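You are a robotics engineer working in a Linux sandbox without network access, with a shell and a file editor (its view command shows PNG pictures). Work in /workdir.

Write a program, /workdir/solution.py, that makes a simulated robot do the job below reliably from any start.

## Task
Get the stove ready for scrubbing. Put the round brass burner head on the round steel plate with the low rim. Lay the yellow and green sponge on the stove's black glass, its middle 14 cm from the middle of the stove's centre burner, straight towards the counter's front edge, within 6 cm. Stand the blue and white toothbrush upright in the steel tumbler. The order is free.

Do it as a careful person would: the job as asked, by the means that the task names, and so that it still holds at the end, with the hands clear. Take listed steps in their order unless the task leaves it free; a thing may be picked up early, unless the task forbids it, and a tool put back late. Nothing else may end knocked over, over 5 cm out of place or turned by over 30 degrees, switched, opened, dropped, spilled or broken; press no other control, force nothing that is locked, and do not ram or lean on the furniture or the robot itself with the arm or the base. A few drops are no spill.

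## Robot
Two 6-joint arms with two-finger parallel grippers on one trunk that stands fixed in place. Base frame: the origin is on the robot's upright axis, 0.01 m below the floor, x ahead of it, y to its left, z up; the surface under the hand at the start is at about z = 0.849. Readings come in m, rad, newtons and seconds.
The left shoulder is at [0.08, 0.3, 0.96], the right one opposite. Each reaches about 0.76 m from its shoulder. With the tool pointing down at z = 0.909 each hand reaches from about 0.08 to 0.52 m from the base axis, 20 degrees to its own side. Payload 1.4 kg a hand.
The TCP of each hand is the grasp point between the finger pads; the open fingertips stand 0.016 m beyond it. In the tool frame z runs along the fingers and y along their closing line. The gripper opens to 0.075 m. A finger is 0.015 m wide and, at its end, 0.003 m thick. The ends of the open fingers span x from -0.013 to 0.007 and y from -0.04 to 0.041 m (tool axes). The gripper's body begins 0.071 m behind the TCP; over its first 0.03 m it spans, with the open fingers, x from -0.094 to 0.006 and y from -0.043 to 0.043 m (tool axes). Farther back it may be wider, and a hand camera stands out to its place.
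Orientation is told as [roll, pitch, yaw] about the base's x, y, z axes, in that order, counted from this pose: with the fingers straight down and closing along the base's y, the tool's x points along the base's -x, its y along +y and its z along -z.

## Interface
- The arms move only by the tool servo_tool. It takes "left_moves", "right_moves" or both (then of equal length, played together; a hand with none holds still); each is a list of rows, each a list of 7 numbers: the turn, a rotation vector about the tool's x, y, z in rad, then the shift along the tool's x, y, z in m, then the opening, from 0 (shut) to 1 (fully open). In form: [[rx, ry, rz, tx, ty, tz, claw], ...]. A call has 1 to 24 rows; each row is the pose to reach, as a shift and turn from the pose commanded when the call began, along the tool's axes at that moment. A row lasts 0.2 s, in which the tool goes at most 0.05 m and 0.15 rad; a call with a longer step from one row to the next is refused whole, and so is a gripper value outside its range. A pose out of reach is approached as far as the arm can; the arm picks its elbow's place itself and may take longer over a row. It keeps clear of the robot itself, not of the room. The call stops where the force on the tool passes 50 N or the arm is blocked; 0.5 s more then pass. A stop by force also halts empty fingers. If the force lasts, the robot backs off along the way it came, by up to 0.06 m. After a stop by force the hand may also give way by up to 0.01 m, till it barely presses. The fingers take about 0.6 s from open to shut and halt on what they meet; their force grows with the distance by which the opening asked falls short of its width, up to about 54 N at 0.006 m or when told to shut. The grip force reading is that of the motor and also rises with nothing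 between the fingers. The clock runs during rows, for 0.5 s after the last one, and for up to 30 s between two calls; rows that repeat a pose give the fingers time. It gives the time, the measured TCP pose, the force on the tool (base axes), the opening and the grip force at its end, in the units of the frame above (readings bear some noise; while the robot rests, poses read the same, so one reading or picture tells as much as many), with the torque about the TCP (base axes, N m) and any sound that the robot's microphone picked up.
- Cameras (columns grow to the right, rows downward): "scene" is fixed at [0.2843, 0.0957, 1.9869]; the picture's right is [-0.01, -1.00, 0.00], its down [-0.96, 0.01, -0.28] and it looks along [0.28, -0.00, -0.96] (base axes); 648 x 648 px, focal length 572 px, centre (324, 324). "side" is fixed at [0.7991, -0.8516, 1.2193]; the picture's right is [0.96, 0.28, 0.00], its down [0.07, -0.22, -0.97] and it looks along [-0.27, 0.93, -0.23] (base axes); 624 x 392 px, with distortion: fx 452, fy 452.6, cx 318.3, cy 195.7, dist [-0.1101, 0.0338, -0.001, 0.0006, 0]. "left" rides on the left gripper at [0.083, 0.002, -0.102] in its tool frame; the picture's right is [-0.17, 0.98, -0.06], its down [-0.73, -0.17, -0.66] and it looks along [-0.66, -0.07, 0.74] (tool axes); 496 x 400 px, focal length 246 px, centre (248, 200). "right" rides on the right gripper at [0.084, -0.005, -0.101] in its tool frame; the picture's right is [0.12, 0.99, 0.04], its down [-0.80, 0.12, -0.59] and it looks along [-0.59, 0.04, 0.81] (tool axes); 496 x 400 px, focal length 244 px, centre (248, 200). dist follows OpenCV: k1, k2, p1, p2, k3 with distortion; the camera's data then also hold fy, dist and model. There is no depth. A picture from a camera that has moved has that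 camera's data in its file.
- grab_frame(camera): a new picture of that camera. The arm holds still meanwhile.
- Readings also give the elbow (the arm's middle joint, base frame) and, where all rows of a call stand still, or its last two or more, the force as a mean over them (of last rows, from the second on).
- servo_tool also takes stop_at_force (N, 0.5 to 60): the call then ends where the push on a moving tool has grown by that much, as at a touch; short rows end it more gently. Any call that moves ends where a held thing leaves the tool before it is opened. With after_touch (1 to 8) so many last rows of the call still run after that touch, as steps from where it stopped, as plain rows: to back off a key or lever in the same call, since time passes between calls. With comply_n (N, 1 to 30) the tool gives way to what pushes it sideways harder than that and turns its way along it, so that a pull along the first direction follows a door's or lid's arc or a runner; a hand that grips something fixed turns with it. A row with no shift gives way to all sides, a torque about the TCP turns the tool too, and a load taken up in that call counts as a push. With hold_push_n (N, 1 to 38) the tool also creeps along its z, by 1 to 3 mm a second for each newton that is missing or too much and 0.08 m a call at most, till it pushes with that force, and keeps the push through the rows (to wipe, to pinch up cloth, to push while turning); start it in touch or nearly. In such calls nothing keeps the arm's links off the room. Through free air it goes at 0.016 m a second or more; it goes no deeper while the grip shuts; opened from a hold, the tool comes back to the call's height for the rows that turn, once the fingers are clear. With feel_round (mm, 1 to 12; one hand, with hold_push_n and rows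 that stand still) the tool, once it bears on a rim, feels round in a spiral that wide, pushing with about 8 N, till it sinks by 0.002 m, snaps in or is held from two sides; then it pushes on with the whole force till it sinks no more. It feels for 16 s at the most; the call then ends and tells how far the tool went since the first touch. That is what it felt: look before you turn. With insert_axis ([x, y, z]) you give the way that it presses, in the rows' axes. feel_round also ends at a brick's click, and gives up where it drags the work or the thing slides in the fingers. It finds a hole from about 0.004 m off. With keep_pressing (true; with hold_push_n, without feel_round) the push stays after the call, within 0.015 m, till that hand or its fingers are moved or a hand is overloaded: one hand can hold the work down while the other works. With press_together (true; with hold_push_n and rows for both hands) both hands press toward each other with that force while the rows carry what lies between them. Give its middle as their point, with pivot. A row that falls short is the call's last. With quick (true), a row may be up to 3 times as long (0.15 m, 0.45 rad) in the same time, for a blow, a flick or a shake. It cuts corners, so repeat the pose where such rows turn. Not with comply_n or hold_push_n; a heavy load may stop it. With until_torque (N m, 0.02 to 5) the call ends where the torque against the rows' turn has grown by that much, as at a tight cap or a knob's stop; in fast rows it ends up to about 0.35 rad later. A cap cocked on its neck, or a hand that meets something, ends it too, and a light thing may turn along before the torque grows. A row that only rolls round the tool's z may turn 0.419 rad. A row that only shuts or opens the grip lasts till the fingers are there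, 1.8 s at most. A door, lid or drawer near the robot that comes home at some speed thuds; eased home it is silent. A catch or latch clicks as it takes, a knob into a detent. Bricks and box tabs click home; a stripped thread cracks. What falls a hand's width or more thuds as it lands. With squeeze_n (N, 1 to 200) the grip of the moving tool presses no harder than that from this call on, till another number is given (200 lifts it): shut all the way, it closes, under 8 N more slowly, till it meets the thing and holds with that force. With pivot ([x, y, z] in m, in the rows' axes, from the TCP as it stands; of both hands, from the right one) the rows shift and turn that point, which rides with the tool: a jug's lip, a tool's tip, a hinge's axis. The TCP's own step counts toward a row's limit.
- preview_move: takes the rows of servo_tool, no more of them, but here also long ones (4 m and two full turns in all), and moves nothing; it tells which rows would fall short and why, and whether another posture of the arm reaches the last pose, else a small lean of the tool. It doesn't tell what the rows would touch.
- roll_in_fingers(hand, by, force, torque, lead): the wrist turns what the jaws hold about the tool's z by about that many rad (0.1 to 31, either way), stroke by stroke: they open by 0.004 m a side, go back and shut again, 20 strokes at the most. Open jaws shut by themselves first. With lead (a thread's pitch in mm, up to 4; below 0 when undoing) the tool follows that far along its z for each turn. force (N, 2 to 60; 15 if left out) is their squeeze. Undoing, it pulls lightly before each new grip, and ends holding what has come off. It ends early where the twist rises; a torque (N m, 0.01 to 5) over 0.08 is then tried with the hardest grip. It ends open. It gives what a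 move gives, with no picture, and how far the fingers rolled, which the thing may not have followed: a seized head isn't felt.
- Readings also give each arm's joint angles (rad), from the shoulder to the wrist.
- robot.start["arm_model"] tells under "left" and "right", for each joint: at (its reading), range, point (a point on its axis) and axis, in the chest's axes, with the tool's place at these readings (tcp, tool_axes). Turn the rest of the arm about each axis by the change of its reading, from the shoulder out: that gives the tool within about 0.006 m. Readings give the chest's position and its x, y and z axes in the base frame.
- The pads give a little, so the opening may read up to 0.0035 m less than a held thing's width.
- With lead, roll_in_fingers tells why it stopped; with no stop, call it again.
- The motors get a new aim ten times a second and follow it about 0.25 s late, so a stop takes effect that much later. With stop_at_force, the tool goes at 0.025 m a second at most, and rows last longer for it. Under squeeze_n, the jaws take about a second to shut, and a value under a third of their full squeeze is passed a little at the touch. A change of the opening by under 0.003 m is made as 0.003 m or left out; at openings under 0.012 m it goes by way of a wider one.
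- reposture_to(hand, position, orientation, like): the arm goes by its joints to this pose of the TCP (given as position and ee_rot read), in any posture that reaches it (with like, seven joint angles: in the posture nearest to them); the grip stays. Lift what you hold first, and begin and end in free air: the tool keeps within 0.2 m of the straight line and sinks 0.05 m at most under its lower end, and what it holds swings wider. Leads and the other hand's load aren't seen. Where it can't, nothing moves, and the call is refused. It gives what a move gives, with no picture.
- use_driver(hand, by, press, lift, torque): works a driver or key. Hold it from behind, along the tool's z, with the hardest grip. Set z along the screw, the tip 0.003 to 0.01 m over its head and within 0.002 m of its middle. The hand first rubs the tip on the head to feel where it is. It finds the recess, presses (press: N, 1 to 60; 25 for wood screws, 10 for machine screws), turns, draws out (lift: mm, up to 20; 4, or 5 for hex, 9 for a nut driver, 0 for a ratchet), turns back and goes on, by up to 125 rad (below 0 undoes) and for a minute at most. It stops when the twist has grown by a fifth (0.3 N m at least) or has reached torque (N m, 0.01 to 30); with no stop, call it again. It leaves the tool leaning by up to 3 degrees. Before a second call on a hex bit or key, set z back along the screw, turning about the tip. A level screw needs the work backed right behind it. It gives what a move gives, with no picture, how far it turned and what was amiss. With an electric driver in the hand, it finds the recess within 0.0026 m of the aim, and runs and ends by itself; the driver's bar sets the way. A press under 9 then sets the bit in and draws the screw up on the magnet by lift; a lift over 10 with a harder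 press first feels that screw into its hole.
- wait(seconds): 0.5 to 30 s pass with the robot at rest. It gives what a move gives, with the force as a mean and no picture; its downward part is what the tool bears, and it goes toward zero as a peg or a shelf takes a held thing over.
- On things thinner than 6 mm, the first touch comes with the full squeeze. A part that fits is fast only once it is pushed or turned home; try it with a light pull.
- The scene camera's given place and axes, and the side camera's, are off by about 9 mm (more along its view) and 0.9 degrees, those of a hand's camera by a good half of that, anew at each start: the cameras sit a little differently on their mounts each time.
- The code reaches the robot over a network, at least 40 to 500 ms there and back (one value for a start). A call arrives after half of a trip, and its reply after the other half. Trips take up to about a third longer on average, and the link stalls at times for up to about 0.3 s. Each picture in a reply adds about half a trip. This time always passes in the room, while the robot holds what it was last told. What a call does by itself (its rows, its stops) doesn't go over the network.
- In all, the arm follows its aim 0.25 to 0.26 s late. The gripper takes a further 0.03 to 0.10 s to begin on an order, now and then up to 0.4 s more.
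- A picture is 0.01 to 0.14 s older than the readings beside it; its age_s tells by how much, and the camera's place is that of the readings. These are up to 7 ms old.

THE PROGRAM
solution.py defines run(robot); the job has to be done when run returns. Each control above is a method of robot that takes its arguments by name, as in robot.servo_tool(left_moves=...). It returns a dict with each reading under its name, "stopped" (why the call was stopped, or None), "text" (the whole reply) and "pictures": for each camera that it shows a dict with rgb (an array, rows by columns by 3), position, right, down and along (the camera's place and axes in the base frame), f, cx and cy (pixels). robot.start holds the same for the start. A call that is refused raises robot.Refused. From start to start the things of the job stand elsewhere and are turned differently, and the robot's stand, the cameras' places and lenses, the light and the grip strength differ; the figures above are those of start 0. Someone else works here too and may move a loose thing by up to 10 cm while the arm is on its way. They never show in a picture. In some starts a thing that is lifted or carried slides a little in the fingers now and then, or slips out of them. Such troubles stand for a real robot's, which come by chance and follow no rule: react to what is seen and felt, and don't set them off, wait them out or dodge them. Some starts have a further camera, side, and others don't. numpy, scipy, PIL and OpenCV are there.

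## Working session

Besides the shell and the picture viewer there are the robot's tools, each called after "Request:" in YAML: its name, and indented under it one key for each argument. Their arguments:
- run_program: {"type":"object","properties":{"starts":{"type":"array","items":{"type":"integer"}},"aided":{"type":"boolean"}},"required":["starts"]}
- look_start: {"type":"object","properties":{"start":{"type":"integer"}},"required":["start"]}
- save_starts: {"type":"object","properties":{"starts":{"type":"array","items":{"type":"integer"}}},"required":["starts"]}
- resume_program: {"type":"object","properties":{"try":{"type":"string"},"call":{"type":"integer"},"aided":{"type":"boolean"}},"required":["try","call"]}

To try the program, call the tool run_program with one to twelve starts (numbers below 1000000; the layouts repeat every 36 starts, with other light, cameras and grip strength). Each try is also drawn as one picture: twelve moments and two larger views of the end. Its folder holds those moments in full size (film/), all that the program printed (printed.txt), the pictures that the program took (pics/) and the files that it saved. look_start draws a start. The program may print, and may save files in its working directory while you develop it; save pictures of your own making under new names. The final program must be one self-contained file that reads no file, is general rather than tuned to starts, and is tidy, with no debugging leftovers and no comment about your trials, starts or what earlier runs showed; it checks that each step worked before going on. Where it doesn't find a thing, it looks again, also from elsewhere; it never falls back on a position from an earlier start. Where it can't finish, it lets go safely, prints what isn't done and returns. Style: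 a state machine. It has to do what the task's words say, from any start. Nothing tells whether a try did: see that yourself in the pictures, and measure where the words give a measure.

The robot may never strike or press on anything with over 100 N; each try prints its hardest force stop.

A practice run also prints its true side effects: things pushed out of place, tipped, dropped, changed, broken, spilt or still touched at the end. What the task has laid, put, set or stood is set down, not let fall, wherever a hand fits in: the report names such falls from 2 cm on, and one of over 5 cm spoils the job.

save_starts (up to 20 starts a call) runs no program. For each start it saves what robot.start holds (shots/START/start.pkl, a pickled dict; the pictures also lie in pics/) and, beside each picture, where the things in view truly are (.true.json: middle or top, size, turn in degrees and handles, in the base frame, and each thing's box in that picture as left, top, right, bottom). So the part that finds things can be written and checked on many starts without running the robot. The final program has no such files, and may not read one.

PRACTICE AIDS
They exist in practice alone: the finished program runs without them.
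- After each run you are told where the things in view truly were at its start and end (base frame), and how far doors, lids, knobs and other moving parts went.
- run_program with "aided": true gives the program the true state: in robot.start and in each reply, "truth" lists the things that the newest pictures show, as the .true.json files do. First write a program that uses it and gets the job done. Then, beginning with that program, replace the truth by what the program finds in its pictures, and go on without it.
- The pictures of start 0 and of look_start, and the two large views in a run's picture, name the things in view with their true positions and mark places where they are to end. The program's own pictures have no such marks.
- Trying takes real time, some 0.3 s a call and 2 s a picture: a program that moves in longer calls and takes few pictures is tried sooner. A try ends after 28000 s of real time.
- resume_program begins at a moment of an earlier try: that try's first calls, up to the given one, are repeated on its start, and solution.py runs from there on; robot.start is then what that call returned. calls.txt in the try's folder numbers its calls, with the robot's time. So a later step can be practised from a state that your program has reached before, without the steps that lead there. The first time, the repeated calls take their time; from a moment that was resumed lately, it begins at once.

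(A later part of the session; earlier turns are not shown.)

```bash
        for floor, allowed in ((0.0, kitchen.beside_stove), (GLASS, kitchen.on_stove)):
            view = TopView(picture, kitchen.counter + floor + self.patch_height)
            found.append(find_patch(view, self.colour, self.patch_size, allowed))
        misfit, pose = min(found, key=lambda each: each[0])
        return (misfit, kitchen.resting(pose)) if misfit < 0.5 else (np.inf, None)

    def find(self, picture):
        self.pose = self.spot(picture)[1]

    def aim(self, picture):
        """Refines the pose from a picture taken close by; tells whether the thing is in it."""
        for swing in self.swings:
            def placed(p):
                return shift(p[:3]) @ self.pose @ turn(2, swing + p[3]) @ np.diag([1 + p[4]] * 3 + [1])

            pose, misfit = fit_outline(picture, self.mask(picture), self.model, placed, [0.06, 0.06, 0.004, 0.6, 0.02], self.upper_only)
            if misfit < 2.5:
                self.pose = standing(origin(pose), heading_of(pose[:3, 0]))
                return True
        return False

    def held_grip(self, picture, tool, grip):
        """The grip as the picture shows it: the thing may have slid or swung between the pads."""
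        def placed(p):
            return tool @ shift(p[:3]) @ turn(1, p[3]) @ inverse(grip) @ np.diag([1 + p[4]] * 3 + [1])

        pose, misfit = fit_outline(picture, self.mask(picture), self.model, placed, [0.006, 0.002, 0.004, 0.15, 0.02], self.upper_only)
        return inverse(motion(rotation_of(pose), origin(pose))) @ tool if misfit < 3.5 else grip

    def facing(self, arm):
        return self.pose

    def laid(self, grip, spots, headings, pitches):
        """Poses of the tool that bring the thing down on the spots, with the tool turned to the headings and pitched."""
        turned = turn(2, headings) @ turn(1, -pitches) @ turn(2, np.pi / 2 - heading_of(grip[:3, 1]))
        corners = carry(turned, self.hull)
        offset = corners.mean(-2) * [1, 1, 0] + UP * corners[..., 2].min(-1)[:, None]
        return shift(spots - offset) @ turned @ grip


class BurnerHead(Thing):
    name, place = "burner head", "on the plate"
    colour, patch_size, patch_height = "brass", (0.069, 0.069), 0.012
    model = hull = np.vstack([circle(*ring) for ring in HEAD_PROFILE])
    balls = np.c_[circle(0.023, 0.012, 8), np.full(8, 0.012)]
    claw, squeeze, widths = FULL_OPENING, 45, (0.058, 0.073)
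    relayable, upper_only, swings, across = False, True, [0.0], 0.0008
    rise = 0.03

    def facing(self, arm):
        return standing(origin(self.pose), arm.heading_to(origin(self.pose)))

    def grips(self):
        heading, tilt = grid([0.0, -0.3, 0.3, -0.7, 0.7, -1.4, 1.4], np.radians(np.arange(0, 84, 3)))
        return turn(2, heading) @ grip_at(-0.005, 0.0, tilt, 0.0), 2 * np.abs(heading) + (tilt - 0.35) ** 2

    def targets(self, arm, grip):
        plate = self.kitchen.plate
        offsets = np.vstack([np.zeros(3), circle(0.02, count=8), circle(0.04, count=8)])
        index, heading, pitch = grid(np.arange(len(offsets)), np.arange(-1.2, 1.3, 0.3), np.radians(np.arange(-32, 25, 4)))
        poses = self.laid(grip, plate + offsets[index] + UP * PLATE_FLOOR, arm.heading_to(plate) + heading, pitch)
        return poses, (pitch / 0.4) ** 2 + 0.5 * heading ** 2 + (np.linalg.norm(offsets[index], axis=1) / 0.04) ** 2

    def done(self):
        plate = self.kitchen.plate
        return plate is not None and apart(origin(self.pose), plate) < PLATE_RADIUS - 0.05


class Sponge(Thing):
    name, place = "sponge", "on the glass before the centre burner"
    colour, patch_size, patch_height = "green", (SPONGE_LENGTH, SPONGE_WIDTH), SPONGE_HEIGHT
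    model = np.vstack([circle(0.005, z, 12) + [x, y, 0] for x in (-0.04, 0.04) for y in (-0.025, 0.025) for z in (0.025, 0.032)])
    hull = np.array(list(itertools.product((-0.045, 0.045), (-0.03, 0.03), (0.0, SPONGE_HEIGHT))))
    balls = np.array([[x, y, 0.016, 0.017] for x in (-0.03, 0.0, 0.03) for y in (-0.015, 0.015)])
    claw, squeeze, widths = FULL_OPENING, 10, (0.02, 0.068)
    swings = [0.0, 1.0, -1.0]

    def grips(self):
        flip, skew, tilt, back = grid([0.0, np.pi], [0.0, -0.22, 0.22], np.radians([0, 12, 22, 30, 36, 41, 45, 48]), [0.004, 0.014, 0.024])
        return grip_at(-back * np.cos(flip), flip + skew, tilt, 0.007), 8 * np.abs(skew) + 0.6 * (back / 0.024) ** 2

    def targets(self, arm, grip):
        goal = self.kitchen.sponge_goal()
        short, heading, pitch = grid([0.01, 0.018, 0.026, 0.034, 0.042], np.arange(-0.6, 0.7, 0.2), np.radians(np.arange(0, 29, 2)))
        poses = self.laid(grip, goal - np.outer(short, level(arm.heading_to(goal))), arm.heading_to(goal) + heading, pitch)
        return poses, 2 * (pitch / 0.4) ** 2 + heading ** 2 + 2 * (short / 0.03) ** 2

    def done(self):
        return apart(origin(self.pose), self.kitchen.sponge_goal()) < 0.052


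class Toothbrush(Thing):
    name, place = "toothbrush", "upright in the tumbler"
    colour, patch_size, patch_height = "blue", (0.068, 0.015), BRUSH_AXIS
    model = np.vstack([circle(radius, x, 16)[:, ::-1] * [1, 1, 0.7] + UP * BRUSH_AXIS for x, radius in BLUE_PROFILE])
    balls = np.array([[x, 0.0, 0.008, 0.008] for x in np.linspace(-0.088, 0.088, 11)])
    claw, squeeze, widths = 0.036, 50, (0.003, 0.02)
    swings = [0.0, 1.0, -1.0]
    rise, lift = 0.03, TUMBLER_RIM + 0.03

    def __init__(self, kitchen):
        super().__init__(kitchen)
        self.evidence, self.upright = 0.0, False

    def find(self, picture):
        pose = self.spot(picture)[1]
        self.pose, self.evidence = pose, 0.0
        if pose is not None:
            self.pose = pose @ shift([-BLUE_MIDDLE, 0, 0])
            self.orient(picture, 0.5)

    def orient(self, picture, weight):
        self.evidence += weight * bristle_evidence(picture, self.pose)
        if self.evidence >= 0:
            return False
        self.evidence *= -1
        self.pose = self.pose @ standing([2 * BLUE_MIDDLE, 0, 0], np.pi)
        return True

    def aim(self, picture):
        return super().aim(picture) and (not self.orient(picture, 1.0) or super().aim(picture))

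    def grips(self):
        x, tilt = grid([0.009, -0.02], np.radians([-16, -8, 0, 10, 20, 30, 40]))
        return grip_at(x - 0.011 * np.sin(tilt), 0.0, tilt, 0.0), 2 * (tilt + 0.1) ** 2 + 0.3 * (x > 0)

    def targets(self, arm, grip):
        tumbler = self.kitchen.tumbler
        heading, lean = grid(np.arange(-1.5, 1.6, 0.25), np.radians([6, 12]))
        foot = standing(tumbler + UP * TUMBLER_FLOOR, arm.heading_to(tumbler) + heading) @ shift([-0.003, 0, 0])
        poses = foot @ turn(1, lean - np.pi / 2) @ shift([BRUSH_LENGTH / 2, 0, -BRUSH_AXIS]) @ grip
        return poses, heading ** 2 + (lean / 0.2) ** 2

    def done(self):
        return self.upright
E
cat > src/50_kitchen.py <<'E'


# The kitchen, and planning in it

class Kitchen:
    """What is known of the room: the counter's height and edge, the stove, the vessels and the things."""

    def __init__(self, arms):
        self.arms = arms
        self.counter = COUNTER_HEIGHT
        self.stove = self.edge = self.plate = self.tumbler = None
        self.head, self.sponge, self.brush = self.things = BurnerHead(self), Sponge(self), Toothbrush(self)

    def from_stove(self, points):
        return box_distance(local(self.stove, points)[..., :2], [STOVE_FRONT, -STOVE_SIDE], [STOVE_BACK, STOVE_SIDE])

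    def on_stove(self, points):
        return self.from_stove(points) < 0

    def beside_stove(self, points):
        inward, sideways, _ = np.moveaxis(local(self.edge, points), -1, 0)
        return (inward > -0.01) & (inward < 0.55) & (np.abs(sideways) < 0.9) & ~self.on_stove(points)

    def bare(self, points, margin=0.03):
        """Where there is only the counter's stone, with this much room round it."""
        bare = (local(self.edge, points)[..., 0] > margin) & (self.from_stove(points) > margin + 0.04)
        for middle, radius in ((self.plate, PLATE_RADIUS), (self.tumbler, TUMBLER_RADIUS)):
            if middle is not None:
                bare &= apart(points, middle) > radius + margin
        return bare

    def resting(self, pose):
        """The pose let down or raised on to the surface at its place."""
        place = origin(pose)
        on_plate = self.plate is not None and apart(place, self.plate) < PLATE_RADIUS
        return shift(UP * (self.counter + GLASS * self.on_stove(place) + PLATE_FLOOR * on_plate - place[2])) @ pose

    def sponge_goal(self):
        return origin(self.stove) - self.edge[:3, 0] * SPONGE_DISTANCE + UP * GLASS

    def find_vessel(self, picture, radius, rim, least):
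        view = TopView(picture, self.counter + rim)
        discs = bright_discs(view, radius, self.beside_stove(view.points))
        for score, middle in discs:
            if score > least and colour_mask(view.rgb, "brass", 0.3)[apart(view.points, middle) < radius].mean() < 0.5:
                return middle - UP * rim
        return None

    def distances(self, points, without):
        """From each point to the surfaces that things lie on, and to everything else but one thing."""
        stove = local(self.stove, points)
        surfaces = np.minimum(box_distance(local(self.edge, points), [-0.02, -3, -1], [3, 3, 0]),
                              box_distance(stove, [STOVE_FRONT, -STOVE_SIDE, -1], [STOVE_BACK, STOVE_SIDE, GLASS]))
        others = [box_distance(stove, [KNOB_FRONT, -0.09, 0.036], [0, 0.09, 0.083]),
                  box_distance(stove, [-0.05, -STOVE_SIDE, -1], [1, STOVE_SIDE, GLASS + 0.045]),
                  box_distance(points, [-0.08, -0.39, 0], [0.18, 0.39, 0.895]),
                  post_distance(points, np.array([-0.05, 0, 0]), 0.04, 3)]
        others += [post_distance(stove, np.array([-BURNER_SETBACK, side * BURNER_SPAN / 2, 0]), 0.045, GLASS + 0.02) for side in (-1, 1)]
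        if self.plate is not None:
            surfaces = np.minimum(surfaces, post_distance(points, self.plate, PLATE_RADIUS, PLATE_FLOOR))
            others.append(np.hypot(apart(points, self.plate) - PLATE_RADIUS, np.maximum(points[..., 2] - self.counter - PLATE_RIM, 0)) - 0.003)
        if self.tumbler is not None:
            others.append(post_distance(points, self.tumbler, TUMBLER_RADIUS + 0.002, TUMBLER_RIM))
            if self.brush.upright:
                others.append(post_distance(points, self.tumbler, 0.075, BRUSH_LENGTH))
        for thing in self.things:
            if thing is not without and thing.pose is not None:
                middles, radii = thing.balls[:, :3], thing.balls[:, 3:]
                others.append(box_distance(local(thing.pose, points), (middles - radii).min(0), (middles + radii).max(0)))
        return surfaces, np.min(others, 0)

    def clearance(self, arm, postures, opening, thing=None, grip=None, touching=False):
        """The least room round the arm in each posture.

        The thing doesn't count as an obstacle; with a grip it rides in the hand. Touching fingers may be on a surface.
        """
        middles, radii = arm.balls(postures, opening)
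        shoulder, elbow, _, _, tool = arm.kinematics.chain(postures)
        hand = len(radii) - 5
        own = np.minimum(rod_distance(middles, shoulder, elbow), post_distance(middles, arm.kinematics.base, 0.01, 0.0)) - 0.045
        room = (own - radii)[..., :hand].min(-1)
        if grip is not None:
            middles = np.concatenate([middles, carry(tool @ inverse(grip), thing.balls[:, :3])], -2)
            radii = np.concatenate([radii, thing.balls[:, 3]])
        surfaces, others = self.distances(middles, thing)
        surfaces[..., :2 * len(arm.FINGER)] += 0.03 * touching
        other = next(each for each in self.arms if each is not arm)
        *joints, _, other_tool = other.kinematics.chain(other.posture)
        joints += [origin(other_tool), origin(other_tool @ other.mount)]
        for a, b, radius in zip(joints, joints[1:], (0.05, 0.06, 0.1, 0.03)):
            others = np.minimum(others, rod_distance(middles, a, b) - radius)
        return np.minimum(room, (np.minimum(surfaces, others) - radii).min(-1))

    def strain(self, arm, poses, opening, thing=None, touching=False, wanted=0.025):
        """For each pose of the tool: 0 if easy, more near a joint's limit or an obstacle, infinite if impossible."""
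        postures = arm.kinematics.posture(poses)
        margin = np.minimum(postures - arm.offsets - Kinematics.LOW - [0, 0, 0.25, 0, 0, 0], Kinematics.HIGH - postures + arm.offsets)
        possible = (margin.min(-1) > 0.06) & (postures[..., 2] > Kinematics.CRANK + 0.2)
        strain = np.full(possible.shape, np.inf)
        chosen = postures[possible]
        if len(chosen):
            room = np.concatenate([self.clearance(arm, part, opening, thing, None, touching) for part in np.array_split(chosen, len(chosen) // 2000 + 1)])
            tight = np.where(room > wanted - 0.022, 4 * (np.maximum(wanted - room, 0) / 0.022) ** 2, np.inf)
            strain[possible] = tight + ((np.maximum(0.25 - margin[possible], 0) / 0.2) ** 2).sum(-1)
        return strain

    def visit_strain(self, arm, thing, poses, rise):
        """The strain of coming down on each of the poses from this far above it."""
        strain = self.strain(arm, poses, thing.claw, thing, True)
        possible = np.isfinite(strain)
        strain[possible] += 0.5 * self.strain(arm, shift(UP * rise) @ poses[possible], thing.claw, thing, True)
        return strain

    def best_target(self, arm, thing, grip):
        """(cost, pose of the tool) for setting the thing down in its place."""
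        poses, costs = thing.targets(arm, grip)
        costs = costs + self.visit_strain(arm, thing, poses, thing.lift)
        return costs.min(), poses[costs.argmin()]

    def stopovers(self, thing):
        """Poses on the free counter near the thing, in which it could be laid to be taken anew."""
        inward, sideways, heading = grid(np.arange(0.07, 0.28, 0.04), np.arange(-0.16, 0.17, 0.04), np.arange(12) * np.pi / 6)
        here = local(self.edge, origin(thing.pose))[1]
        poses = self.edge @ standing(np.c_[inward, here + sideways, 0 * inward], heading)
        points = carry(poses, thing.balls[:, :3])
        free = self.bare(points, 0.04).all(-1) & (self.distances(points, thing)[1].min(-1) > 0.04)
        return poses[free & (np.abs(here + sideways) < max(abs(here), STOVE_SIDE) + 0.01)]

    def plan(self, thing):
        """The cheapest way to bring the thing to its place, or first to a stopover; None if there is none."""
        grips, grip_costs = thing.grips()
        picks, finals, plans = {}, {}, []
        for arm in self.arms:
            picks[arm] = grip_costs + self.visit_strain(arm, thing, thing.facing(arm) @ grips, thing.rise)
            finals[arm] = np.array([self.best_target(arm, thing, grip)[0] if thing.relayable or pick < picks[arm].min() + 1.5 else np.inf
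                                    for grip, pick in zip(grips, picks[arm])])
            costs = picks[arm] + finals[arm]
            plans.append(Plan(costs.min(), arm, grips[costs.argmin()], None))
        least = min((final + grip_costs).min() for final in finals.values())
        stopovers = self.stopovers(thing) if thing.relayable and min(plan.cost for plan in plans) > least + STOPOVER_COST else []
        if len(stopovers):
            visits = {arm: self.visit_strain(arm, thing, stopovers[:, None] @ grips, thing.rise) for arm in self.arms}
            onward = np.min([(visits[arm] + grip_costs + finals[arm]).min(1) for arm in self.arms], 0)
            onward += STOPOVER_COST + 3 * apart(origin(stopovers), origin(thing.pose))
            for arm in self.arms:
                costs = picks[arm] + visits[arm] + onward[:, None]
                stop, grip = np.unravel_index(costs.argmin(), costs.shape)
                plans.append(Plan(costs.min(), arm, grips[grip], stopovers[stop]))
        best = min(plans, key=lambda plan: plan.cost - 0.3 * plan.arm.calibrated)
        return best if np.isfinite(best.cost) else None

    def viewpoint(self, arm, point, tool, opening, distance=0.19):
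        """A pose, turned much like this one of the tool, whose camera has the point in the clear before the fingers."""
        heading = arm.heading_to(point)
        swing, lean, nearer = grid([0.0, -0.4, 0.4], np.arange(-0.45, 1.0, 0.15), [0.0, 0.02, -0.03, -0.07, -0.12])
        turned = turn(2, heading + swing) @ turn(1, -lean) @ turn(2, -heading) @ shift(-origin(tool)) @ tool
        poses = shift(point) @ turned @ shift(-origin(arm.mount) - np.outer(distance - nearer, [-0.35, 0.0, 0.94]))
        costs = 0.5 * self.strain(arm, poses, opening, wanted=0.04) + 3 * np.abs(swing) + 2 * np.abs(lean) + 12 * np.abs(nearer)
        if np.isinf(costs.min()):
            raise Setback(f"the {arm.hand} hand can't get a view")
        return poses[costs.argmin()]

    def path(self, arm, goal, thing=None, grip=None):
        """Postures that lead to this pose with room to spare; a carried thing stays low over the counter."""
        ends = [arm.posture, arm.kinematics.posture(goal)]
        at_ends = self.clearance(arm, np.array(ends), arm.opening, thing, grip)

        def judge(starts, stops):
            postures = np.linspace(starts, stops, 25, axis=1)
            room = self.clearance(arm, postures, arm.opening, thing, grip)
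            places = origin(arm.kinematics.pose(postures))
            length = np.linalg.norm(np.diff(places, axis=1), axis=-1).sum(1) + 0.08 * np.abs(stops - starts).max(1)
            risk = 20 * (np.maximum(0.04 - room, 0) / 0.04) ** 2
            if grip is not None:
                risk += 60 * np.maximum(0.07 - local(self.edge, places)[..., 0], 0)
            possible = room.min(1) > min(0.012, at_ends.min() - 0.002)
            return np.where(possible, 0.02 + length * (1 + risk.mean(1)), np.inf), room.min(1), risk.mean(1)

        _, room, risk = judge(ends[0][None], ends[1][None])
        if room[0] > min(0.035, at_ends.min() - 0.001) and (risk[0] < 0.3 or np.abs(ends[0] - ends[1]).max() < 0.3):
            return ends[1:]
        nodes = list(ends)
        for share in (0.0, 0.35, 0.65, 1.0):
            posture = ends[0] + (ends[1] - ends[0]) * share
            pose = arm.kinematics.pose(posture)
            for out, up in ((0, 0.04), (0, 0.09), (0, 0.16), (0, 0.24), (-0.06, 0.02), (-0.12, 0.06), (0.07, 0.05)):
                leaned = turn(2, posture[0]) @ turn(1, -np.arange(0, 0.9, 0.1)) @ turn(2, -posture[0]) @ shift(-origin(pose)) @ pose
                poses = shift(origin(pose) + level(posture[0]) * out + UP * up) @ leaned
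                possible = np.isfinite(self.strain(arm, poses, arm.opening, thing))
                nodes += list(arm.kinematics.posture(poses[possible][:1]))
        nodes, pairs = np.array(nodes), np.triu_indices(len(nodes), 1)
        graph = np.zeros((len(nodes), len(nodes)))
        graph[pairs] = judge(nodes[pairs[0]], nodes[pairs[1]])[0]
        costs, following = dijkstra(graph, directed=False, indices=1, return_predecessors=True)
        if np.isinf(costs[0]):
            raise Setback(f"the {arm.hand} arm has no clear way")
        route = [following[0]]
        while route[-1] != 1:
            route.append(following[route[-1]])
        return list(nodes[route])


Plan = namedtuple("Plan", "cost arm grip stopover")
STOPOVER_COST = 2.0
E
cat > src/60_job.py <<'E'


# The job

class Job:
    """The state machine. Each state is a method that returns the next state; a Setback leads to recover."""

    TRIES, STEPS = 8, 400

    def __init__(self, robot):
        self.robot = robot
        self.arms = [Arm(robot, "left"), Arm(robot, "right")]
        self.kitchen = Kitchen(self.arms)
        self.scene_fix, self.ties, self.heights = np.eye(4), [], []
        self.thing = self.plan = self.arm = self.grip = self.target = None
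        self.setbacks, self.given_up = Counter(), set()

    def run(self):
        state = self.raise_hands
        for _ in range(self.STEPS):
            try:
                state = state()
            except (Setback, self.robot.Refused) as setback:
                print("Setback:", setback)
                self.setbacks[self.thing] += 1
                state = self.recover if self.setbacks[self.thing] < self.TRIES + 3 else None
            if state is None:
                break
        self.report()

    # States

    def raise_hands(self):
        """Both hands go straight up, leaning no more than the wrists need."""
        for arm in self.arms:
            heading, start, waypoints = arm.posture[0], arm.pose, []
            leaned = turn(2, heading) @ turn(1, -np.arange(0, 1.3, 0.02)) @ turn(2, -heading) @ shift(-origin(start)) @ start
            for height in np.linspace(start[2, 3], max(start[2, 3], COUNTER_HEIGHT + 0.22), 7)[1:]:
                postures = arm.kinematics.posture(shift([*origin(start)[:2], height]) @ leaned)
                waypoints.append(postures[np.argmax((postures[:, 3] < 1.45) & (postures[:, 2] > 0.6))])
            arm.follow(waypoints)
            arm.command_known = False
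            arm.restate_command()
        return self.map_room

    def map_room(self):
        for swing in (0.0, 0.0, 0.6, 1.2):
            if swing:
                for arm in self.arms:
                    arm.follow([arm.kinematics.posture(self.rest_pose(arm, swing))])
            if self.find_fixtures(self.scene()):
                return self.survey
        print("The stove or the counter's edge is not to be seen.")
        return None

    def survey(self):
        """With the arms out of the way, finds everything anew and chooses what to do next."""
        for arm in self.arms:
            self.park(arm)
        self.find_all(self.scene())
        self.given_up |= {thing for thing in self.kitchen.things if self.setbacks[thing] >= self.TRIES}
        for self.thing in self.kitchen.things:
            if self.thing not in self.given_up and not self.is_done(self.thing):
                return self.search if self.missing() else self.choose
        return None

    def search(self):
        """Looks again for what is missing: from above, then with the hand cameras along the counter."""
        kitchen = self.kitchen
        self.find_all(self.scene(), only_missing=True)
        for arm in self.arms:
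            spots = carry(kitchen.edge, np.array([[x, y, 0.0] for y in np.arange(-0.8, 0.5, 0.16) for x in (0.12, 0.3)]))
            for spot in spots[apart(spots, arm.kinematics.base) < 0.65]:
                if not self.missing():
                    return self.choose
                self.calibrate(arm)
                try:
                    self.view(arm, origin(kitchen.resting(shift(spot))), pointing(arm.heading_to(spot), 0.1), 0.3)
                except Setback:
                    continue
                self.find_all(arm.look(), only_missing=True)
            self.park(arm)
        if not self.missing():
            return self.choose
        print(f"The {self.thing.name} or its place is not to be found.")
        self.given_up.add(self.thing)
        return self.survey

    def choose(self):
        self.plan = self.kitchen.plan(self.thing)
        arm = self.plan.arm if self.plan else min(self.arms, key=lambda each: apart(each.kinematics.base, origin(self.thing.pose)))
        if self.arm not in (None, arm):
            self.park(self.arm)
        self.arm = arm
        if not arm.calibrated:
            self.calibrate(arm)
            return self.survey
        if self.plan is None:
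            raise Setback(f"no grip brings the {self.thing.name} to its place")
        return self.approach

    def approach(self):
        """Takes a close look; if the thing isn't where it was thought to be, the plan is made again."""
        arm, thing = self.arm, self.thing
        believed, grasp = thing.facing(arm), thing.facing(arm) @ self.plan.grip
        arm.set_claw(FULL_OPENING)
        self.view(arm, carry(thing.pose, thing.model).mean(0), grasp)
        if not thing.aim(arm.look()):
            raise Setback(f"the {thing.name} is not where it was seen")
        change = inverse(believed) @ thing.facing(arm)
        return self.choose if np.linalg.norm(origin(change)) > 0.01 or np.linalg.norm(rotation_of(change)) > 0.12 else self.align

    def align(self):
        """Hovers over the thing until the picture shows it squarely under the fingers."""
        arm, thing = self.arm, self.thing
        arm.set_claw(thing.claw)
        self.go(arm, self.hover(), thing)
        for _ in range(5):
            believed = self.hover()
            arm.settle(believed, thing.across)
            if not thing.aim(arm.look()):
                raise Setback(f"the {thing.name} is gone from under the hand")
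            if np.linalg.norm(origin(believed) - origin(self.hover())) > 0.015:
                return self.choose
            miss = inverse(arm.pose) @ self.hover()
            if abs(miss[1, 3]) < 1.5 * thing.across and np.linalg.norm(origin(miss)) < 0.007 and np.linalg.norm(rotation_of(miss)) < 0.06:
                return self.grasp
        raise Setback(f"the hand doesn't come to rest over the {thing.name}")

    def grasp(self):
        arm, thing = self.arm, self.thing
        short = arm.touch_down(thing.facing(arm) @ self.plan.grip, -0.002 if thing is self.kitchen.sponge else 0.008)
        if short > 0.008:
            raise Setback(f"the fingers don't get down beside the {thing.name}")
        arm.set_claw(0.0, thing.squeeze, rows=3)
        if not thing.widths[0] < arm.opening < thing.widths[1]:
            arm.set_claw(thing.claw)
            raise Setback(f"the fingers missed the {thing.name}")
        self.grip = self.plan.grip
        self.rise(arm, thing.rise, 0.3)
        self.check_hold()
        return self.transport

    def transport(self):
        """Carries the thing over its place, as that is seen after the way there."""
        arm, thing, kitchen = self.arm, self.thing, self.kitchen
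        if self.plan.stopover is not None:
            self.target = self.plan.stopover @ self.grip
            self.go(arm, shift(UP * thing.rise) @ self.target, thing)
            return self.set_down
        if thing is kitchen.brush:
            self.sight_tumbler()
        self.go(arm, shift(UP * thing.lift) @ self.choose_target(), thing)
        self.check_hold()
        return self.set_down

    def set_down(self):
        arm, thing = self.arm, self.thing
        final = self.plan.stopover is None
        arm.settle(shift(UP * (thing.lift if final else thing.rise)) @ self.target, 0.003)
        arm.touch_down(self.target, 0.012)
        self.grip = None
        arm.set_claw(thing.claw, rows=3)
        thing.pose = None
        if final and thing is self.kitchen.brush:
            arm.follow(arm.kinematics.posture(arm.pose @ shift(np.outer([0.04, 0.08, 0.12], -UP))), 0.5)
            thing.upright = True
        else:
            self.rise(arm, thing.rise + 0.01, 0.4)
        return self.survey

    def recover(self):
        """Gets the hand into free air; a thing that it still holds goes on to its place."""
        arm = self.arm
        if arm is None:
            return self.raise_hands
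        if self.grip is not None:
            arm.play([arm.command] * 3)
            if arm.opening < self.thing.widths[0]:
                self.grip = None
        self.rise(arm, 0.04, 0.5)
        arm.restate_command()
        return self.survey if self.grip is None else self.transport

    def report(self):
        for thing in self.kitchen.things:
            print(f"The {thing.name} is {'' if self.is_done(thing) else 'NOT '}{thing.place}.")

    # Seeing

    def scene(self):
        shot = self.robot.grab_frame(camera="scene")["pictures"]["scene"]
        return Picture(shot, camera_pose(shot) @ self.scene_fix)

    def find_fixtures(self, picture):
        stove = find_stove(picture, self.kitchen.counter)
        edge = None if stove is None else find_counter_edge(picture, stove)
        if edge is not None:
            self.kitchen.stove, self.kitchen.edge = stove, edge
        return edge is not None

    def find_all(self, picture, only_missing=False):
        kitchen = self.kitchen
        if kitchen.plate is None or not only_missing:
            kitchen.plate = kitchen.find_vessel(picture, PLATE_RADIUS, PLATE_RIM, 0.45)
        if kitchen.tumbler is None or not only_missing:
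            kitchen.tumbler = kitchen.find_vessel(picture, TUMBLER_RADIUS, TUMBLER_RIM, 0.6)
        for thing in kitchen.things:
            if thing.pose is None or not only_missing:
                thing.find(picture)

    def missing(self):
        kitchen = self.kitchen
        vessel = {kitchen.head: kitchen.plate, kitchen.sponge: kitchen.stove, kitchen.brush: kitchen.tumbler}[self.thing]
        return self.thing.pose is None or vessel is None

    def is_done(self, thing):
        return (thing.pose is not None or thing is self.kitchen.brush) and thing.done()

    def sight_tumbler(self):
        arm, kitchen = self.arm, self.kitchen
        self.view(arm, kitchen.tumbler + UP * TUMBLER_RIM, pointing(arm.heading_to(kitchen.tumbler), 0.2), 0.21)
        view = TopView(arm.look(), kitchen.counter + TUMBLER_RIM, kitchen.tumbler, 0.17, 0.001)
        discs = bright_discs(view, TUMBLER_RADIUS)
        if not discs or discs[0][0] < 0.4:
            raise Setback("the tumbler is not where it was seen")
        kitchen.tumbler = discs[0][1] - UP * TUMBLER_RIM

    def calibrate(self, arm):
        """Finds the arm's joint offsets, its camera's mount and the counter's height, and ties the scene camera in."""
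        if arm.calibrated:
            return
        kitchen, kinematics = self.kitchen, arm.kinematics
        self.park(arm)
        scene = self.scene()
        arm.set_claw(FULL_OPENING)
        inward = heading_of(kitchen.edge[:3, 0])
        for swing, tilt in ((0.0, 1.0), (0.3, 0.9), (-0.3, 1.1)):
            self.go(arm, shift(kinematics.base + level(inward + swing) * 0.4 + UP * 0.16) @ pointing(inward + swing, tilt))
            picture = arm.look()
            tips = find_fingertips(picture, picture.project(FINGERTIPS, arm.mount))
            if tips is not None:
                break
        pictures, readings = [], []
        for pose in self.calibration_poses(arm):
            self.go(arm, pose)
            pictures.append(arm.look())
            readings.append(arm.reading)
        matches = speckle_matches(pictures, kitchen.counter, kitchen.bare)
        if tips is None or len(matches) < 5:
            raise Setback(f"the {arm.hand} camera shows too little to be calibrated")
        readings = np.array(readings)

        def misfits(p):
            tools, mount = kinematics.pose(readings + p[:6]), arm.told_mount @ motion(p[6:9], p[9:12])
            cameras = tools @ mount
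            rows = [(picture.project(picture.on_plane(a, COUNTER_HEIGHT + p[12], cameras[i]), cameras[j]) - b) / 4 for i, j, a, b in matches]
            rows.append((picture.project(FINGERTIPS, mount) - tips) / 0.5)
            rows.append((origin(tools) - origin(kinematics.pose(readings))).mean(0) / 0.003)
            return np.concatenate([row.ravel() for row in rows])

        fit = robust_fit(misfits, [0.03] * 6 + [0.007] * 3 + [0.004] * 3 + [0.02])
        arm.offsets, arm.mount, arm.calibrated = fit[:6], arm.told_mount @ motion(fit[6:9], fit[9:12]), True
        kitchen.counter = COUNTER_HEIGHT + fit[12]
        for picture, reading in zip(pictures, readings):
            picture.pose = kinematics.pose(reading + arm.offsets) @ arm.mount
        self.ties += speckle_ties(scene, pictures, kitchen.counter, kitchen.bare)
        if self.ties:
            points, pixels = map(np.array, zip(*self.ties))
            told = scene.pose @ inverse(self.scene_fix)
            fit = robust_fit(lambda p: (scene.project(points, told @ motion(p[:3], p[3:])) - pixels).ravel() / 4, [0.012] * 3 + [0.008, 0.008, 0.015])
            self.scene_fix = motion(fit[:3], fit[3:])
            scene.pose = told @ self.scene_fix
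        self.find_fixtures(scene)

    def calibration_poses(self, arm):
        """Shifted, rolled and tilted views of the widest bare part of the counter in easy reach."""
        kitchen, best = self.kitchen, (-np.inf, [])
        out, side, up, swing, tilt = np.array([[0.05, 0.0, 0.19, 0.0, 0.5], [0.0, 0.05, 0.16, 0.0, 0.2], [0.0, 0.02, 0.14, -0.7, 0.1], [0.0, 0.0, 0.11, 0.0, 0.05],
                                               [0.0, -0.02, 0.14, 0.7, 0.1], [0.0, -0.05, 0.16, 0.0, 0.2], [-0.04, 0.0, 0.17, 0.0, 0.15]]).T
        for reach, heading in itertools.product((0.34, 0.38, 0.42, 0.45), heading_of(kitchen.edge[:3, 0]) + np.arange(-0.9, 1.0, 0.15)):
            spot = standing([*(arm.kinematics.base + level(heading) * reach)[:2], kitchen.counter], heading)
            poses = spot @ shift(np.c_[out, side, up]) @ pointing(swing, tilt)
            poses = poses[np.isfinite(kitchen.strain(arm, poses, FULL_OPENING, wanted=0.06))]
            seen = carry(spot, np.array([[x, y, 0.0] for x in np.linspace(-0.05, 0.15, 9) for y in np.linspace(-0.15, 0.15, 9)]))
            score = kitchen.bare(seen).mean() + 0.15 * len(poses) - 0.3 * apart(origin(spot), origin(kitchen.stove))
            best = max(best, (score, poses), key=lambda each: each[0])
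        return best[1]

    # Moving

    def go(self, arm, pose, thing=None):
        grip = self.grip if arm is self.arm else None
        arm.follow(self.kitchen.path(arm, pose, thing if grip is None else self.thing, grip), 1.0 if grip is None else 0.7)

    def view(self, arm, point, tool, distance=0.19):
        self.go(arm, self.kitchen.viewpoint(arm, point, tool, arm.opening, distance))

    def rise(self, arm, height, pace):
        """Straight up, drawing back as far as the reach demands."""
        back = np.outer(np.arange(0, 0.08, 0.004), -level(arm.posture[0]))
        waypoints = []
        for share in (0.3, 0.6, 1.0):
            postures = arm.kinematics.posture(shift(back + UP * height * share) @ arm.pose)
            readings = postures - arm.offsets
            waypoints += list(postures[((readings > Kinematics.LOW + [0.03, 0.03, 0.25, 0.03, 0.03, 0.03]) & (readings < Kinematics.HIGH - 0.03)).all(1)][:1])
        if waypoints:
            arm.follow(waypoints, pace)

    def rest_pose(self, arm, swing):
        heading = swing * np.sign(arm.kinematics.base[1])
        return shift(arm.kinematics.base + level(heading) * 0.27 + UP * 0.1) @ pointing(heading, 0.3)

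    def park(self, arm):
        """Folds the arm and swings it to its own side until it is off the counter."""
        poses = [self.rest_pose(arm, swing) for swing in np.arange(-0.2, 1.5, 0.1)]
        pose = min(poses, key=lambda each: max(local(self.kitchen.edge, origin(each))[0], -0.18))
        if np.linalg.norm(origin(pose) - origin(arm.pose)) > 0.04:
            self.go(arm, pose)

    def hover(self):
        return shift(UP * self.thing.rise) @ self.thing.facing(self.arm) @ self.plan.grip

    def choose_target(self):
        cost, self.target = self.kitchen.best_target(self.arm, self.thing, self.grip)
        if np.isinf(cost):
            raise Setback(f"the place of the {self.thing.name} can't be reached with this grip")
        return self.target

    def check_hold(self):
        if self.arm.opening < self.thing.widths[0]:
            raise Setback(f"the {self.thing.name} slipped out")
        self.seen_grip = self.thing.held_grip(self.arm.look(), self.arm.pose, self.grip)


def run(robot):
    Job(robot).run()
E
cat > debug.py <<'E'


# ---- development wrapper (not part of the final program) ----
import pickle, time, traceback
np.set_printoptions(precision=1, suppress=True, linewidth=220)
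_T, _LOG, _S = {}, [], {"state": "", "n": 0, "t": 0}
_N = {"burner head": "small burner head", "sponge": "sponge", "toothbrush": "old toothbrush"}
_MID = {"burner head": 0.012, "sponge": 0.0165, "toothbrush": 0.0085}


class _Robot:
    def __init__(self, robot):
        self._r, self.start, self.Refused = robot, robot.start, robot.Refused
        self._truth(robot.start)

    def _truth(self, r):
        t = r.get("truth") or []
        for x in (t if isinstance(t, list) else t["things"]):
            old = _T.get(x["name"])
            if old and x["name"] in ("steel plate", "steel tumbler", *_N.values()) and np.linalg.norm(np.subtract(old["centre"], x["centre"])) > 0.004 and _S["state"] not in ("grasp", "transport", "set_down"):
                print("   ~moved", x["name"], old["centre"], x["centre"], "call", _S["n"])
            _T[x["name"]] = x

    def __getattr__(self, name):
        def call(**kw):
            r = getattr(self._r, name)(**kw)
            _S["n"] += 1; _S["t"] = r.get("t", _S["t"])
            self._truth(r)
            extra = [l for l in r["text"].split("\n") if l.split(":")[0] not in self.start and "allow a turn" not in l and l != "taken"]
            if extra or r["stopped"]: print("   !call", _S["n"], name, r["stopped"], extra)
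            if _S.get("trace") and name == "servo_tool":
                h = "left" if "left_moves" in kw else "right"
                _S["trace"].append("%.1f/%.0f" % (r[h + "_position"][2] * 1000, r[h + "_contact_force"][2]))
            return r
        return call


def _wrap(cls, name, after=None, before=None):
    f = getattr(cls, name) if cls else globals()[name]
    def g(*a, **k):
        if before: before(*a, **k)
        r = f(*a, **k)
        if after:
            try: after(r, *a, **k)
            except Exception: traceback.print_exc()
        return r
    g.__name__ = name
    if cls: setattr(cls, name, g)
    else: globals()[name] = g


def _err(thing, pose=None):
    pose = thing.pose if pose is None else pose
    if pose is None: return "None"
    p = origin(pose @ shift(UP * _MID[thing.name])); t = _T.get(_N[thing.name])
    if t is None: return "at %s h%.0f" % (p * 1000, np.degrees(heading_of(pose[:3, 0])))
    s = "err %s" % ((p - t["centre"]) * 1000)
    if thing.name == "toothbrush": s += " yaw %.0f" % np.degrees(wrap(heading_of(pose[:3, 0]) - np.radians(t["yaw"])))
    if t.get("tilt"): s += " tilt %s/%.0f" % (t["tilt"], np.degrees(np.arccos(np.clip(pose[2, 2], -1, 1))))
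    return s


def _verr(p, n):
    return None if p is None else ((p - (_T[n]["centre"] if n in _T else 0))[:2] * 1000)


def _state(n):
    def before(job):
        _S["state"] = n; print("%s [call %d t %.0f cpu %.0f]" % (n.upper(), _S["n"], _S["t"], time.process_time()))
    return before


def _keep(p, cam, tool=None):
    job = _S["job"]
    _LOG.append(dict(n=_S["n"], state=_S["state"], cam=cam, pose=p.pose, tool=tool, thing=job.thing and job.thing.name, believed=job.thing and job.thing.pose, grip=job.grip,
                     hidden=np.packbits(p.hidden), truth=dict(_T), counter=job.kitchen.counter, tumbler=job.kitchen.tumbler, stove=job.kitchen.stove, edge=job.kitchen.edge, plate=job.kitchen.plate,
                     png=cv2.imencode(".png", _S["shot"]["rgb"])[1], f=p.focal, c=p.centre + .5))


for _n in ("raise_hands", "map_room", "survey", "search", "choose", "approach", "align", "grasp", "transport", "set_down", "recover", "inspect", "let_go", "withdraw", "calibrate_arm"):
    if hasattr(Job, _n): _wrap(Job, _n, before=_state(_n))
_wrap(Picture, "__init__", before=lambda p, shot, pose: _S.update(shot=shot))
_wrap(Arm, "look", lambda p, a: _keep(p, a.hand, a.pose))
_wrap(Job, "scene", lambda p, j: _keep(p, "scene"))
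_wrap(Job, "find_all", lambda r, j, *a, **k: print("   found plate", _verr(j.kitchen.plate, "steel plate"), "tumbler", _verr(j.kitchen.tumbler, "steel tumbler"), *["| %s %s" % (t.name[:6], _err(t)) for t in j.kitchen.things]))
_wrap(Job, "calibrate", lambda r, j, a: print("   calib", a.hand, np.degrees(a.offsets), "mount", (origin(a.mount) - origin(a.told_mount)) * 1000, "counter %.4f" % j.kitchen.counter, _T.get("gas stove", {}).get("foot_top_z"), "ties", len(j.ties),
      "stove", _verr(origin(j.kitchen.stove @ shift([-.034, 0, 0])), "gas stove"), "goal", j.kitchen.sponge_goal() * 1000, "edge %.1f" % np.degrees(heading_of(j.kitchen.edge[:3, 0]))))
_wrap(None, "speckle_matches", lambda r, p, *a: print("   matches", len(r), "of", len(p), "pictures"))
_wrap(None, "fit_outline", lambda r, *a, **k: _S.update(misfit=r[1], scale=np.nan if r[0] is None else np.linalg.norm(r[0][:3, 0])))
_wrap(Thing, "aim", lambda r, t, p: print("   aim", r, "misfit %.2f scale %.3f" % (_S["misfit"], _S["scale"]), _err(t)))
_wrap(Thing, "held_grip", lambda r, t, p, tool, grip: print("   held misfit %.2f scale %.3f open %.4f" % (_S["misfit"], _S["scale"], _S["job"].arm.opening), "seen", _err(t, tool @ inverse(r)), "| assumed", _err(t, tool @ inverse(grip)), "| swing %.0f" % np.degrees(rotation_of(inverse(r) @ grip)[1]), "slide", origin(inverse(r) @ grip) * 1000))
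_wrap(Kitchen, "plan", lambda r, k, t: print("   plan", t.name, r and ("cost %.2f" % r.cost, r.arm.hand, "tilt %.0f" % np.degrees(tilt_of(r.grip)), "x %.3f" % r.grip[0, 3], "q", np.degrees(r.arm.kinematics.posture(t.facing(r.arm) @ r.grip)).round(), "stop", None if r.stopover is None else origin(r.stopover) * 1000)))
_wrap(Job, "choose_target", lambda r, j: print("   target", origin(r) * 1000, "tilt %.0f" % np.degrees(tilt_of(r)), "q", np.degrees(j.arm.kinematics.posture(r)).round(), "room %.3f" % j.kitchen.clearance(j.arm, j.arm.kinematics.posture(r), j.thing.claw, j.thing, None, True)))
_wrap(Job, "sight_tumbler", lambda r, j: print("   tumbler", _verr(j.kitchen.tumbler, "steel tumbler"), _S["discs"]))
_wrap(None, "bright_discs", lambda r, *a: _S.update(discs=["%.2f" % d[0] for d in r[:2]]))
_wrap(Arm, "settle", lambda r, a, pose, *x: print("   settle", _S["n"] - _S["n0"], "miss", origin(inverse(a.pose) @ pose) * 1000), lambda *a: _S.update(n0=_S["n"]))
_wrap(Arm, "touch_down", lambda r, a, pose, *x: (print("   touch %.1f" % (r * 1000), "miss", origin(inverse(a.pose) @ pose) * 1000, *_S["trace"]), _S.update(trace=None)), lambda *a: _S.update(trace=["z:"]))


def run(robot):
    job = _S["job"] = Job(_Robot(robot))
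    try:
        job.run()
    except Exception:
        print(traceback.format_exc())
    pickle.dump(_LOG, open("log.pkl", "wb"))
E
cat > build.sh <<'E'
#!/bin/bash
cd /workdir/dev
cat src/*.py > ../solution.py
if [ "$1" = dev ]; then cat debug.py >> ../solution.py; cat >> ../solution.py <<'F'


_run = run
def run(robot):
    import contextlib, io
    out = io.StringIO()
    try:
        with contextlib.redirect_stdout(out), contextlib.redirect_stderr(out): _run(robot)
    finally:
        open("trace.txt", "w").write(out.getvalue())
        print(*[l[:150] for l in out.getvalue().split("\n") if l.startswith(("Setback", "Traceback")) or "NOT" in l][:8], sep="\n")
F
fi
python3 -m py_compile ../solution.py
E
chmod +x build.sh; ./build.sh dev
cat > t.py <<'E'
from lib import *
import time,sys
class R:
    def __init__(s,d): s.start=d
def world(s):
    d,T=load(s); j=Job(R(d)); k=j.kitchen; h=k.counter=T['gas stove']['foot_top_z'][0]
    sh=d['pictures']['scene']; j.find_fixtures(Picture(sh,camera_pose(sh)))
    at=lambda n,z=0: np.array([*T[n]['centre'][:2],h+z]); thd=np.radians(T['gas stove']['yaw']+90)
    st=standing(at('gas stove')+level(thd)*.034,thd); k.edge=shift(origin(st)-origin(k.stove))@k.edge; k.stove=st
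    k.plate,k.tumbler=at('steel plate'),at('steel tumbler'); k.head.pose=standing(at('small burner head',.1))
    c=np.array(T['sponge']['corners']); e=max(c[0]-c[1],c[1]-c[2],key=lambda v:np.hypot(*v[:2])); k.sponge.pose=standing(at('sponge'),heading_of(e))
    k.brush.pose=standing(at('old toothbrush'),np.radians(T['old toothbrush']['yaw']))
    for a in j.arms:
        poses=[j.rest_pose(a,sw) for sw in np.arange(-.2,1.5,.1)]; a.reading=a.kinematics.posture(min(poses,key=lambda e:max(local(k.edge,origin(e))[0],-.18)))
    return j,k
if __name__=='__main__':
  for s in range(int(sys.argv[1]),36,2):
    j,k=world(s); o=[]; t0=time.time()
    for t in k.things:
        for leg in range(3):
            p=k.plan(t)
            if p is None: o.append(t.name[:2]+' NONE'); break
            if p.stopover is not None: o.append('relay%.1f'%p.cost); t.pose=p.stopover; continue
            c,tg=k.best_target(p.arm,t,p.grip); o.append('%s %s %.1f %.0f>%.0f'%(t.name[:2],p.arm.hand[0],p.cost,np.degrees(tilt_of(p.grip)),np.degrees(tilt_of(tg))))
            t.pose=k.resting(standing(origin(tg@inverse(p.grip)@shift(UP*.016))))
            if t is k.sponge: o.append('d%.0f'%(1000*apart(origin(t.pose),k.sponge_goal())))
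            break
        o.append('|')
    print(s,*o,'%.0fs'%(time.time()-t0),flush=True)
E
export OMP_NUM_THREADS=1 OPENBLAS_NUM_THREADS=1; (python3 t.py 0 > o0.txt 2>&1 & python3 t.py 1 > o1.txt 2>&1; wait); cat o0.txt o1.txt | sort -n
```

```text
0 bu l 2.6 69>45 | sp l 5.1 45>71 d26 | to r 4.6 -0>84 | 1s
1 bu l 3.0 72>48 | sp l 6.0 48>76 d26 | to r 2.8 -16>68 | 1s
2 bu l 0.5 36>32 | sp l 0.3 45>47 d10 | to NONE | 10s
3 bu l 0.8 45>33 | sp l 0.7 45>53 d10 | to l 3.2 -16>68 | 7s
4 bu l 2.2 63>43 | sp l 4.2 48>66 d18 | to r 2.9 -0>84 | 2s
5 bu l 1.1 51>43 | sp l 1.5 45>57 d10 | to r 3.6 -0>84 | 5s
6 bu l 1.8 60>44 | relay4.6 sp l 2.6 48>66 d18 | to r 2.8 -8>76 | 4s
7 bu l 0.7 42>34 | sp l 0.7 41>49 d10 | to r 2.9 -0>84 | 7s
8 bu l 1.5 57>41 | sp l 1.9 48>62 d10 | to NONE | 4s
9 bu l 1.4 57>45 | relay4.1 sp l 1.9 48>64 d10 | to NONE | 6s
10 bu l 0.5 36>32 | sp l 0.3 45>47 d10 | to NONE | 10s
11 bu l 1.7 60>48 | relay4.6 sp l 2.5 48>64 d18 | to NONE | 4s
12 bu l 2.4 66>42 | sp l 4.8 41>69 d18 | to NONE | 2s
13 bu l 0.5 36>32 | sp l 0.7 41>45 d10 | to NONE | 10s
14 bu l 0.9 45>33 | sp l 1.6 41>55 d10 | to r 2.8 -8>76 | 7s
15 bu r 2.9 69>49 | sp r 2.3 48>66 d10 | to NONE | 2s
16 bu l 2.2 66>46 | sp l 4.5 45>71 d18 | relay5.5 to r 2.8 -8>76 | 2s
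17 bu l 1.5 57>41 | sp l 2.9 45>61 d18 | to NONE | 4s
18 bu l 2.2 63>43 | sp l 4.2 45>67 d26 | to NONE | 2s
19 bu l 2.6 69>45 | sp l 4.7 45>73 d18 | to r 2.8 -8>76 | 2s
20 bu l 2.3 66>46 | relay6.2 sp l 3.9 48>68 d26 | to r 2.9 -0>84 | 4s
21 bu l 1.2 54>46 | sp l 2.0 45>59 d10 | to r 2.8 -8>76 | 4s
22 bu l 2.1 60>44 | sp l 2.8 48>66 d18 | to NONE | 2s
23 bu l 1.6 60>44 | sp l 4.5 36>64 d18 | to r 2.8 -8>76 | 5s
24 bu l 1.4 57>45 | sp NONE | to r 3.1 -0>84 | 4s
25 bu l 3.1 72>52 | sp l 6.5 48>76 d26 | to NONE | 1s
26 bu r 0.9 48>44 | sp NONE | to NONE | 8s
27 bu l 3.5 75>47 | sp r 5.9 48>74 d34 | to r 2.8 -8>76 | 1s
28 bu l 0.8 45>33 | sp l 0.9 45>53 d10 | to r 3.3 -16>68 | 7s
29 bu l 4.1 72>48 | sp NONE | to r 2.9 -0>84 | 2s
30 bu l 0.8 42>30 | sp l 2.1 30>50 d10 | to NONE | 7s
31 bu l 1.5 57>45 | sp l 2.2 45>61 d10 | to r 2.8 -8>76 | 4s
32 bu l 1.1 51>43 | sp l 6.2 36>56 d10 | to r 6.3 -16>68 | 7s
33 bu l 3.1 72>44 | sp l 5.8 45>73 d26 | to r 2.8 -8>76 | 1s
34 bu r 0.6 39>35 | sp r 0.8 36>48 d10 | to NONE | 9s
35 bu l 2.4 66>42 | sp l 4.7 45>71 d18 | to r 2.8 -8>76 | 2s
```

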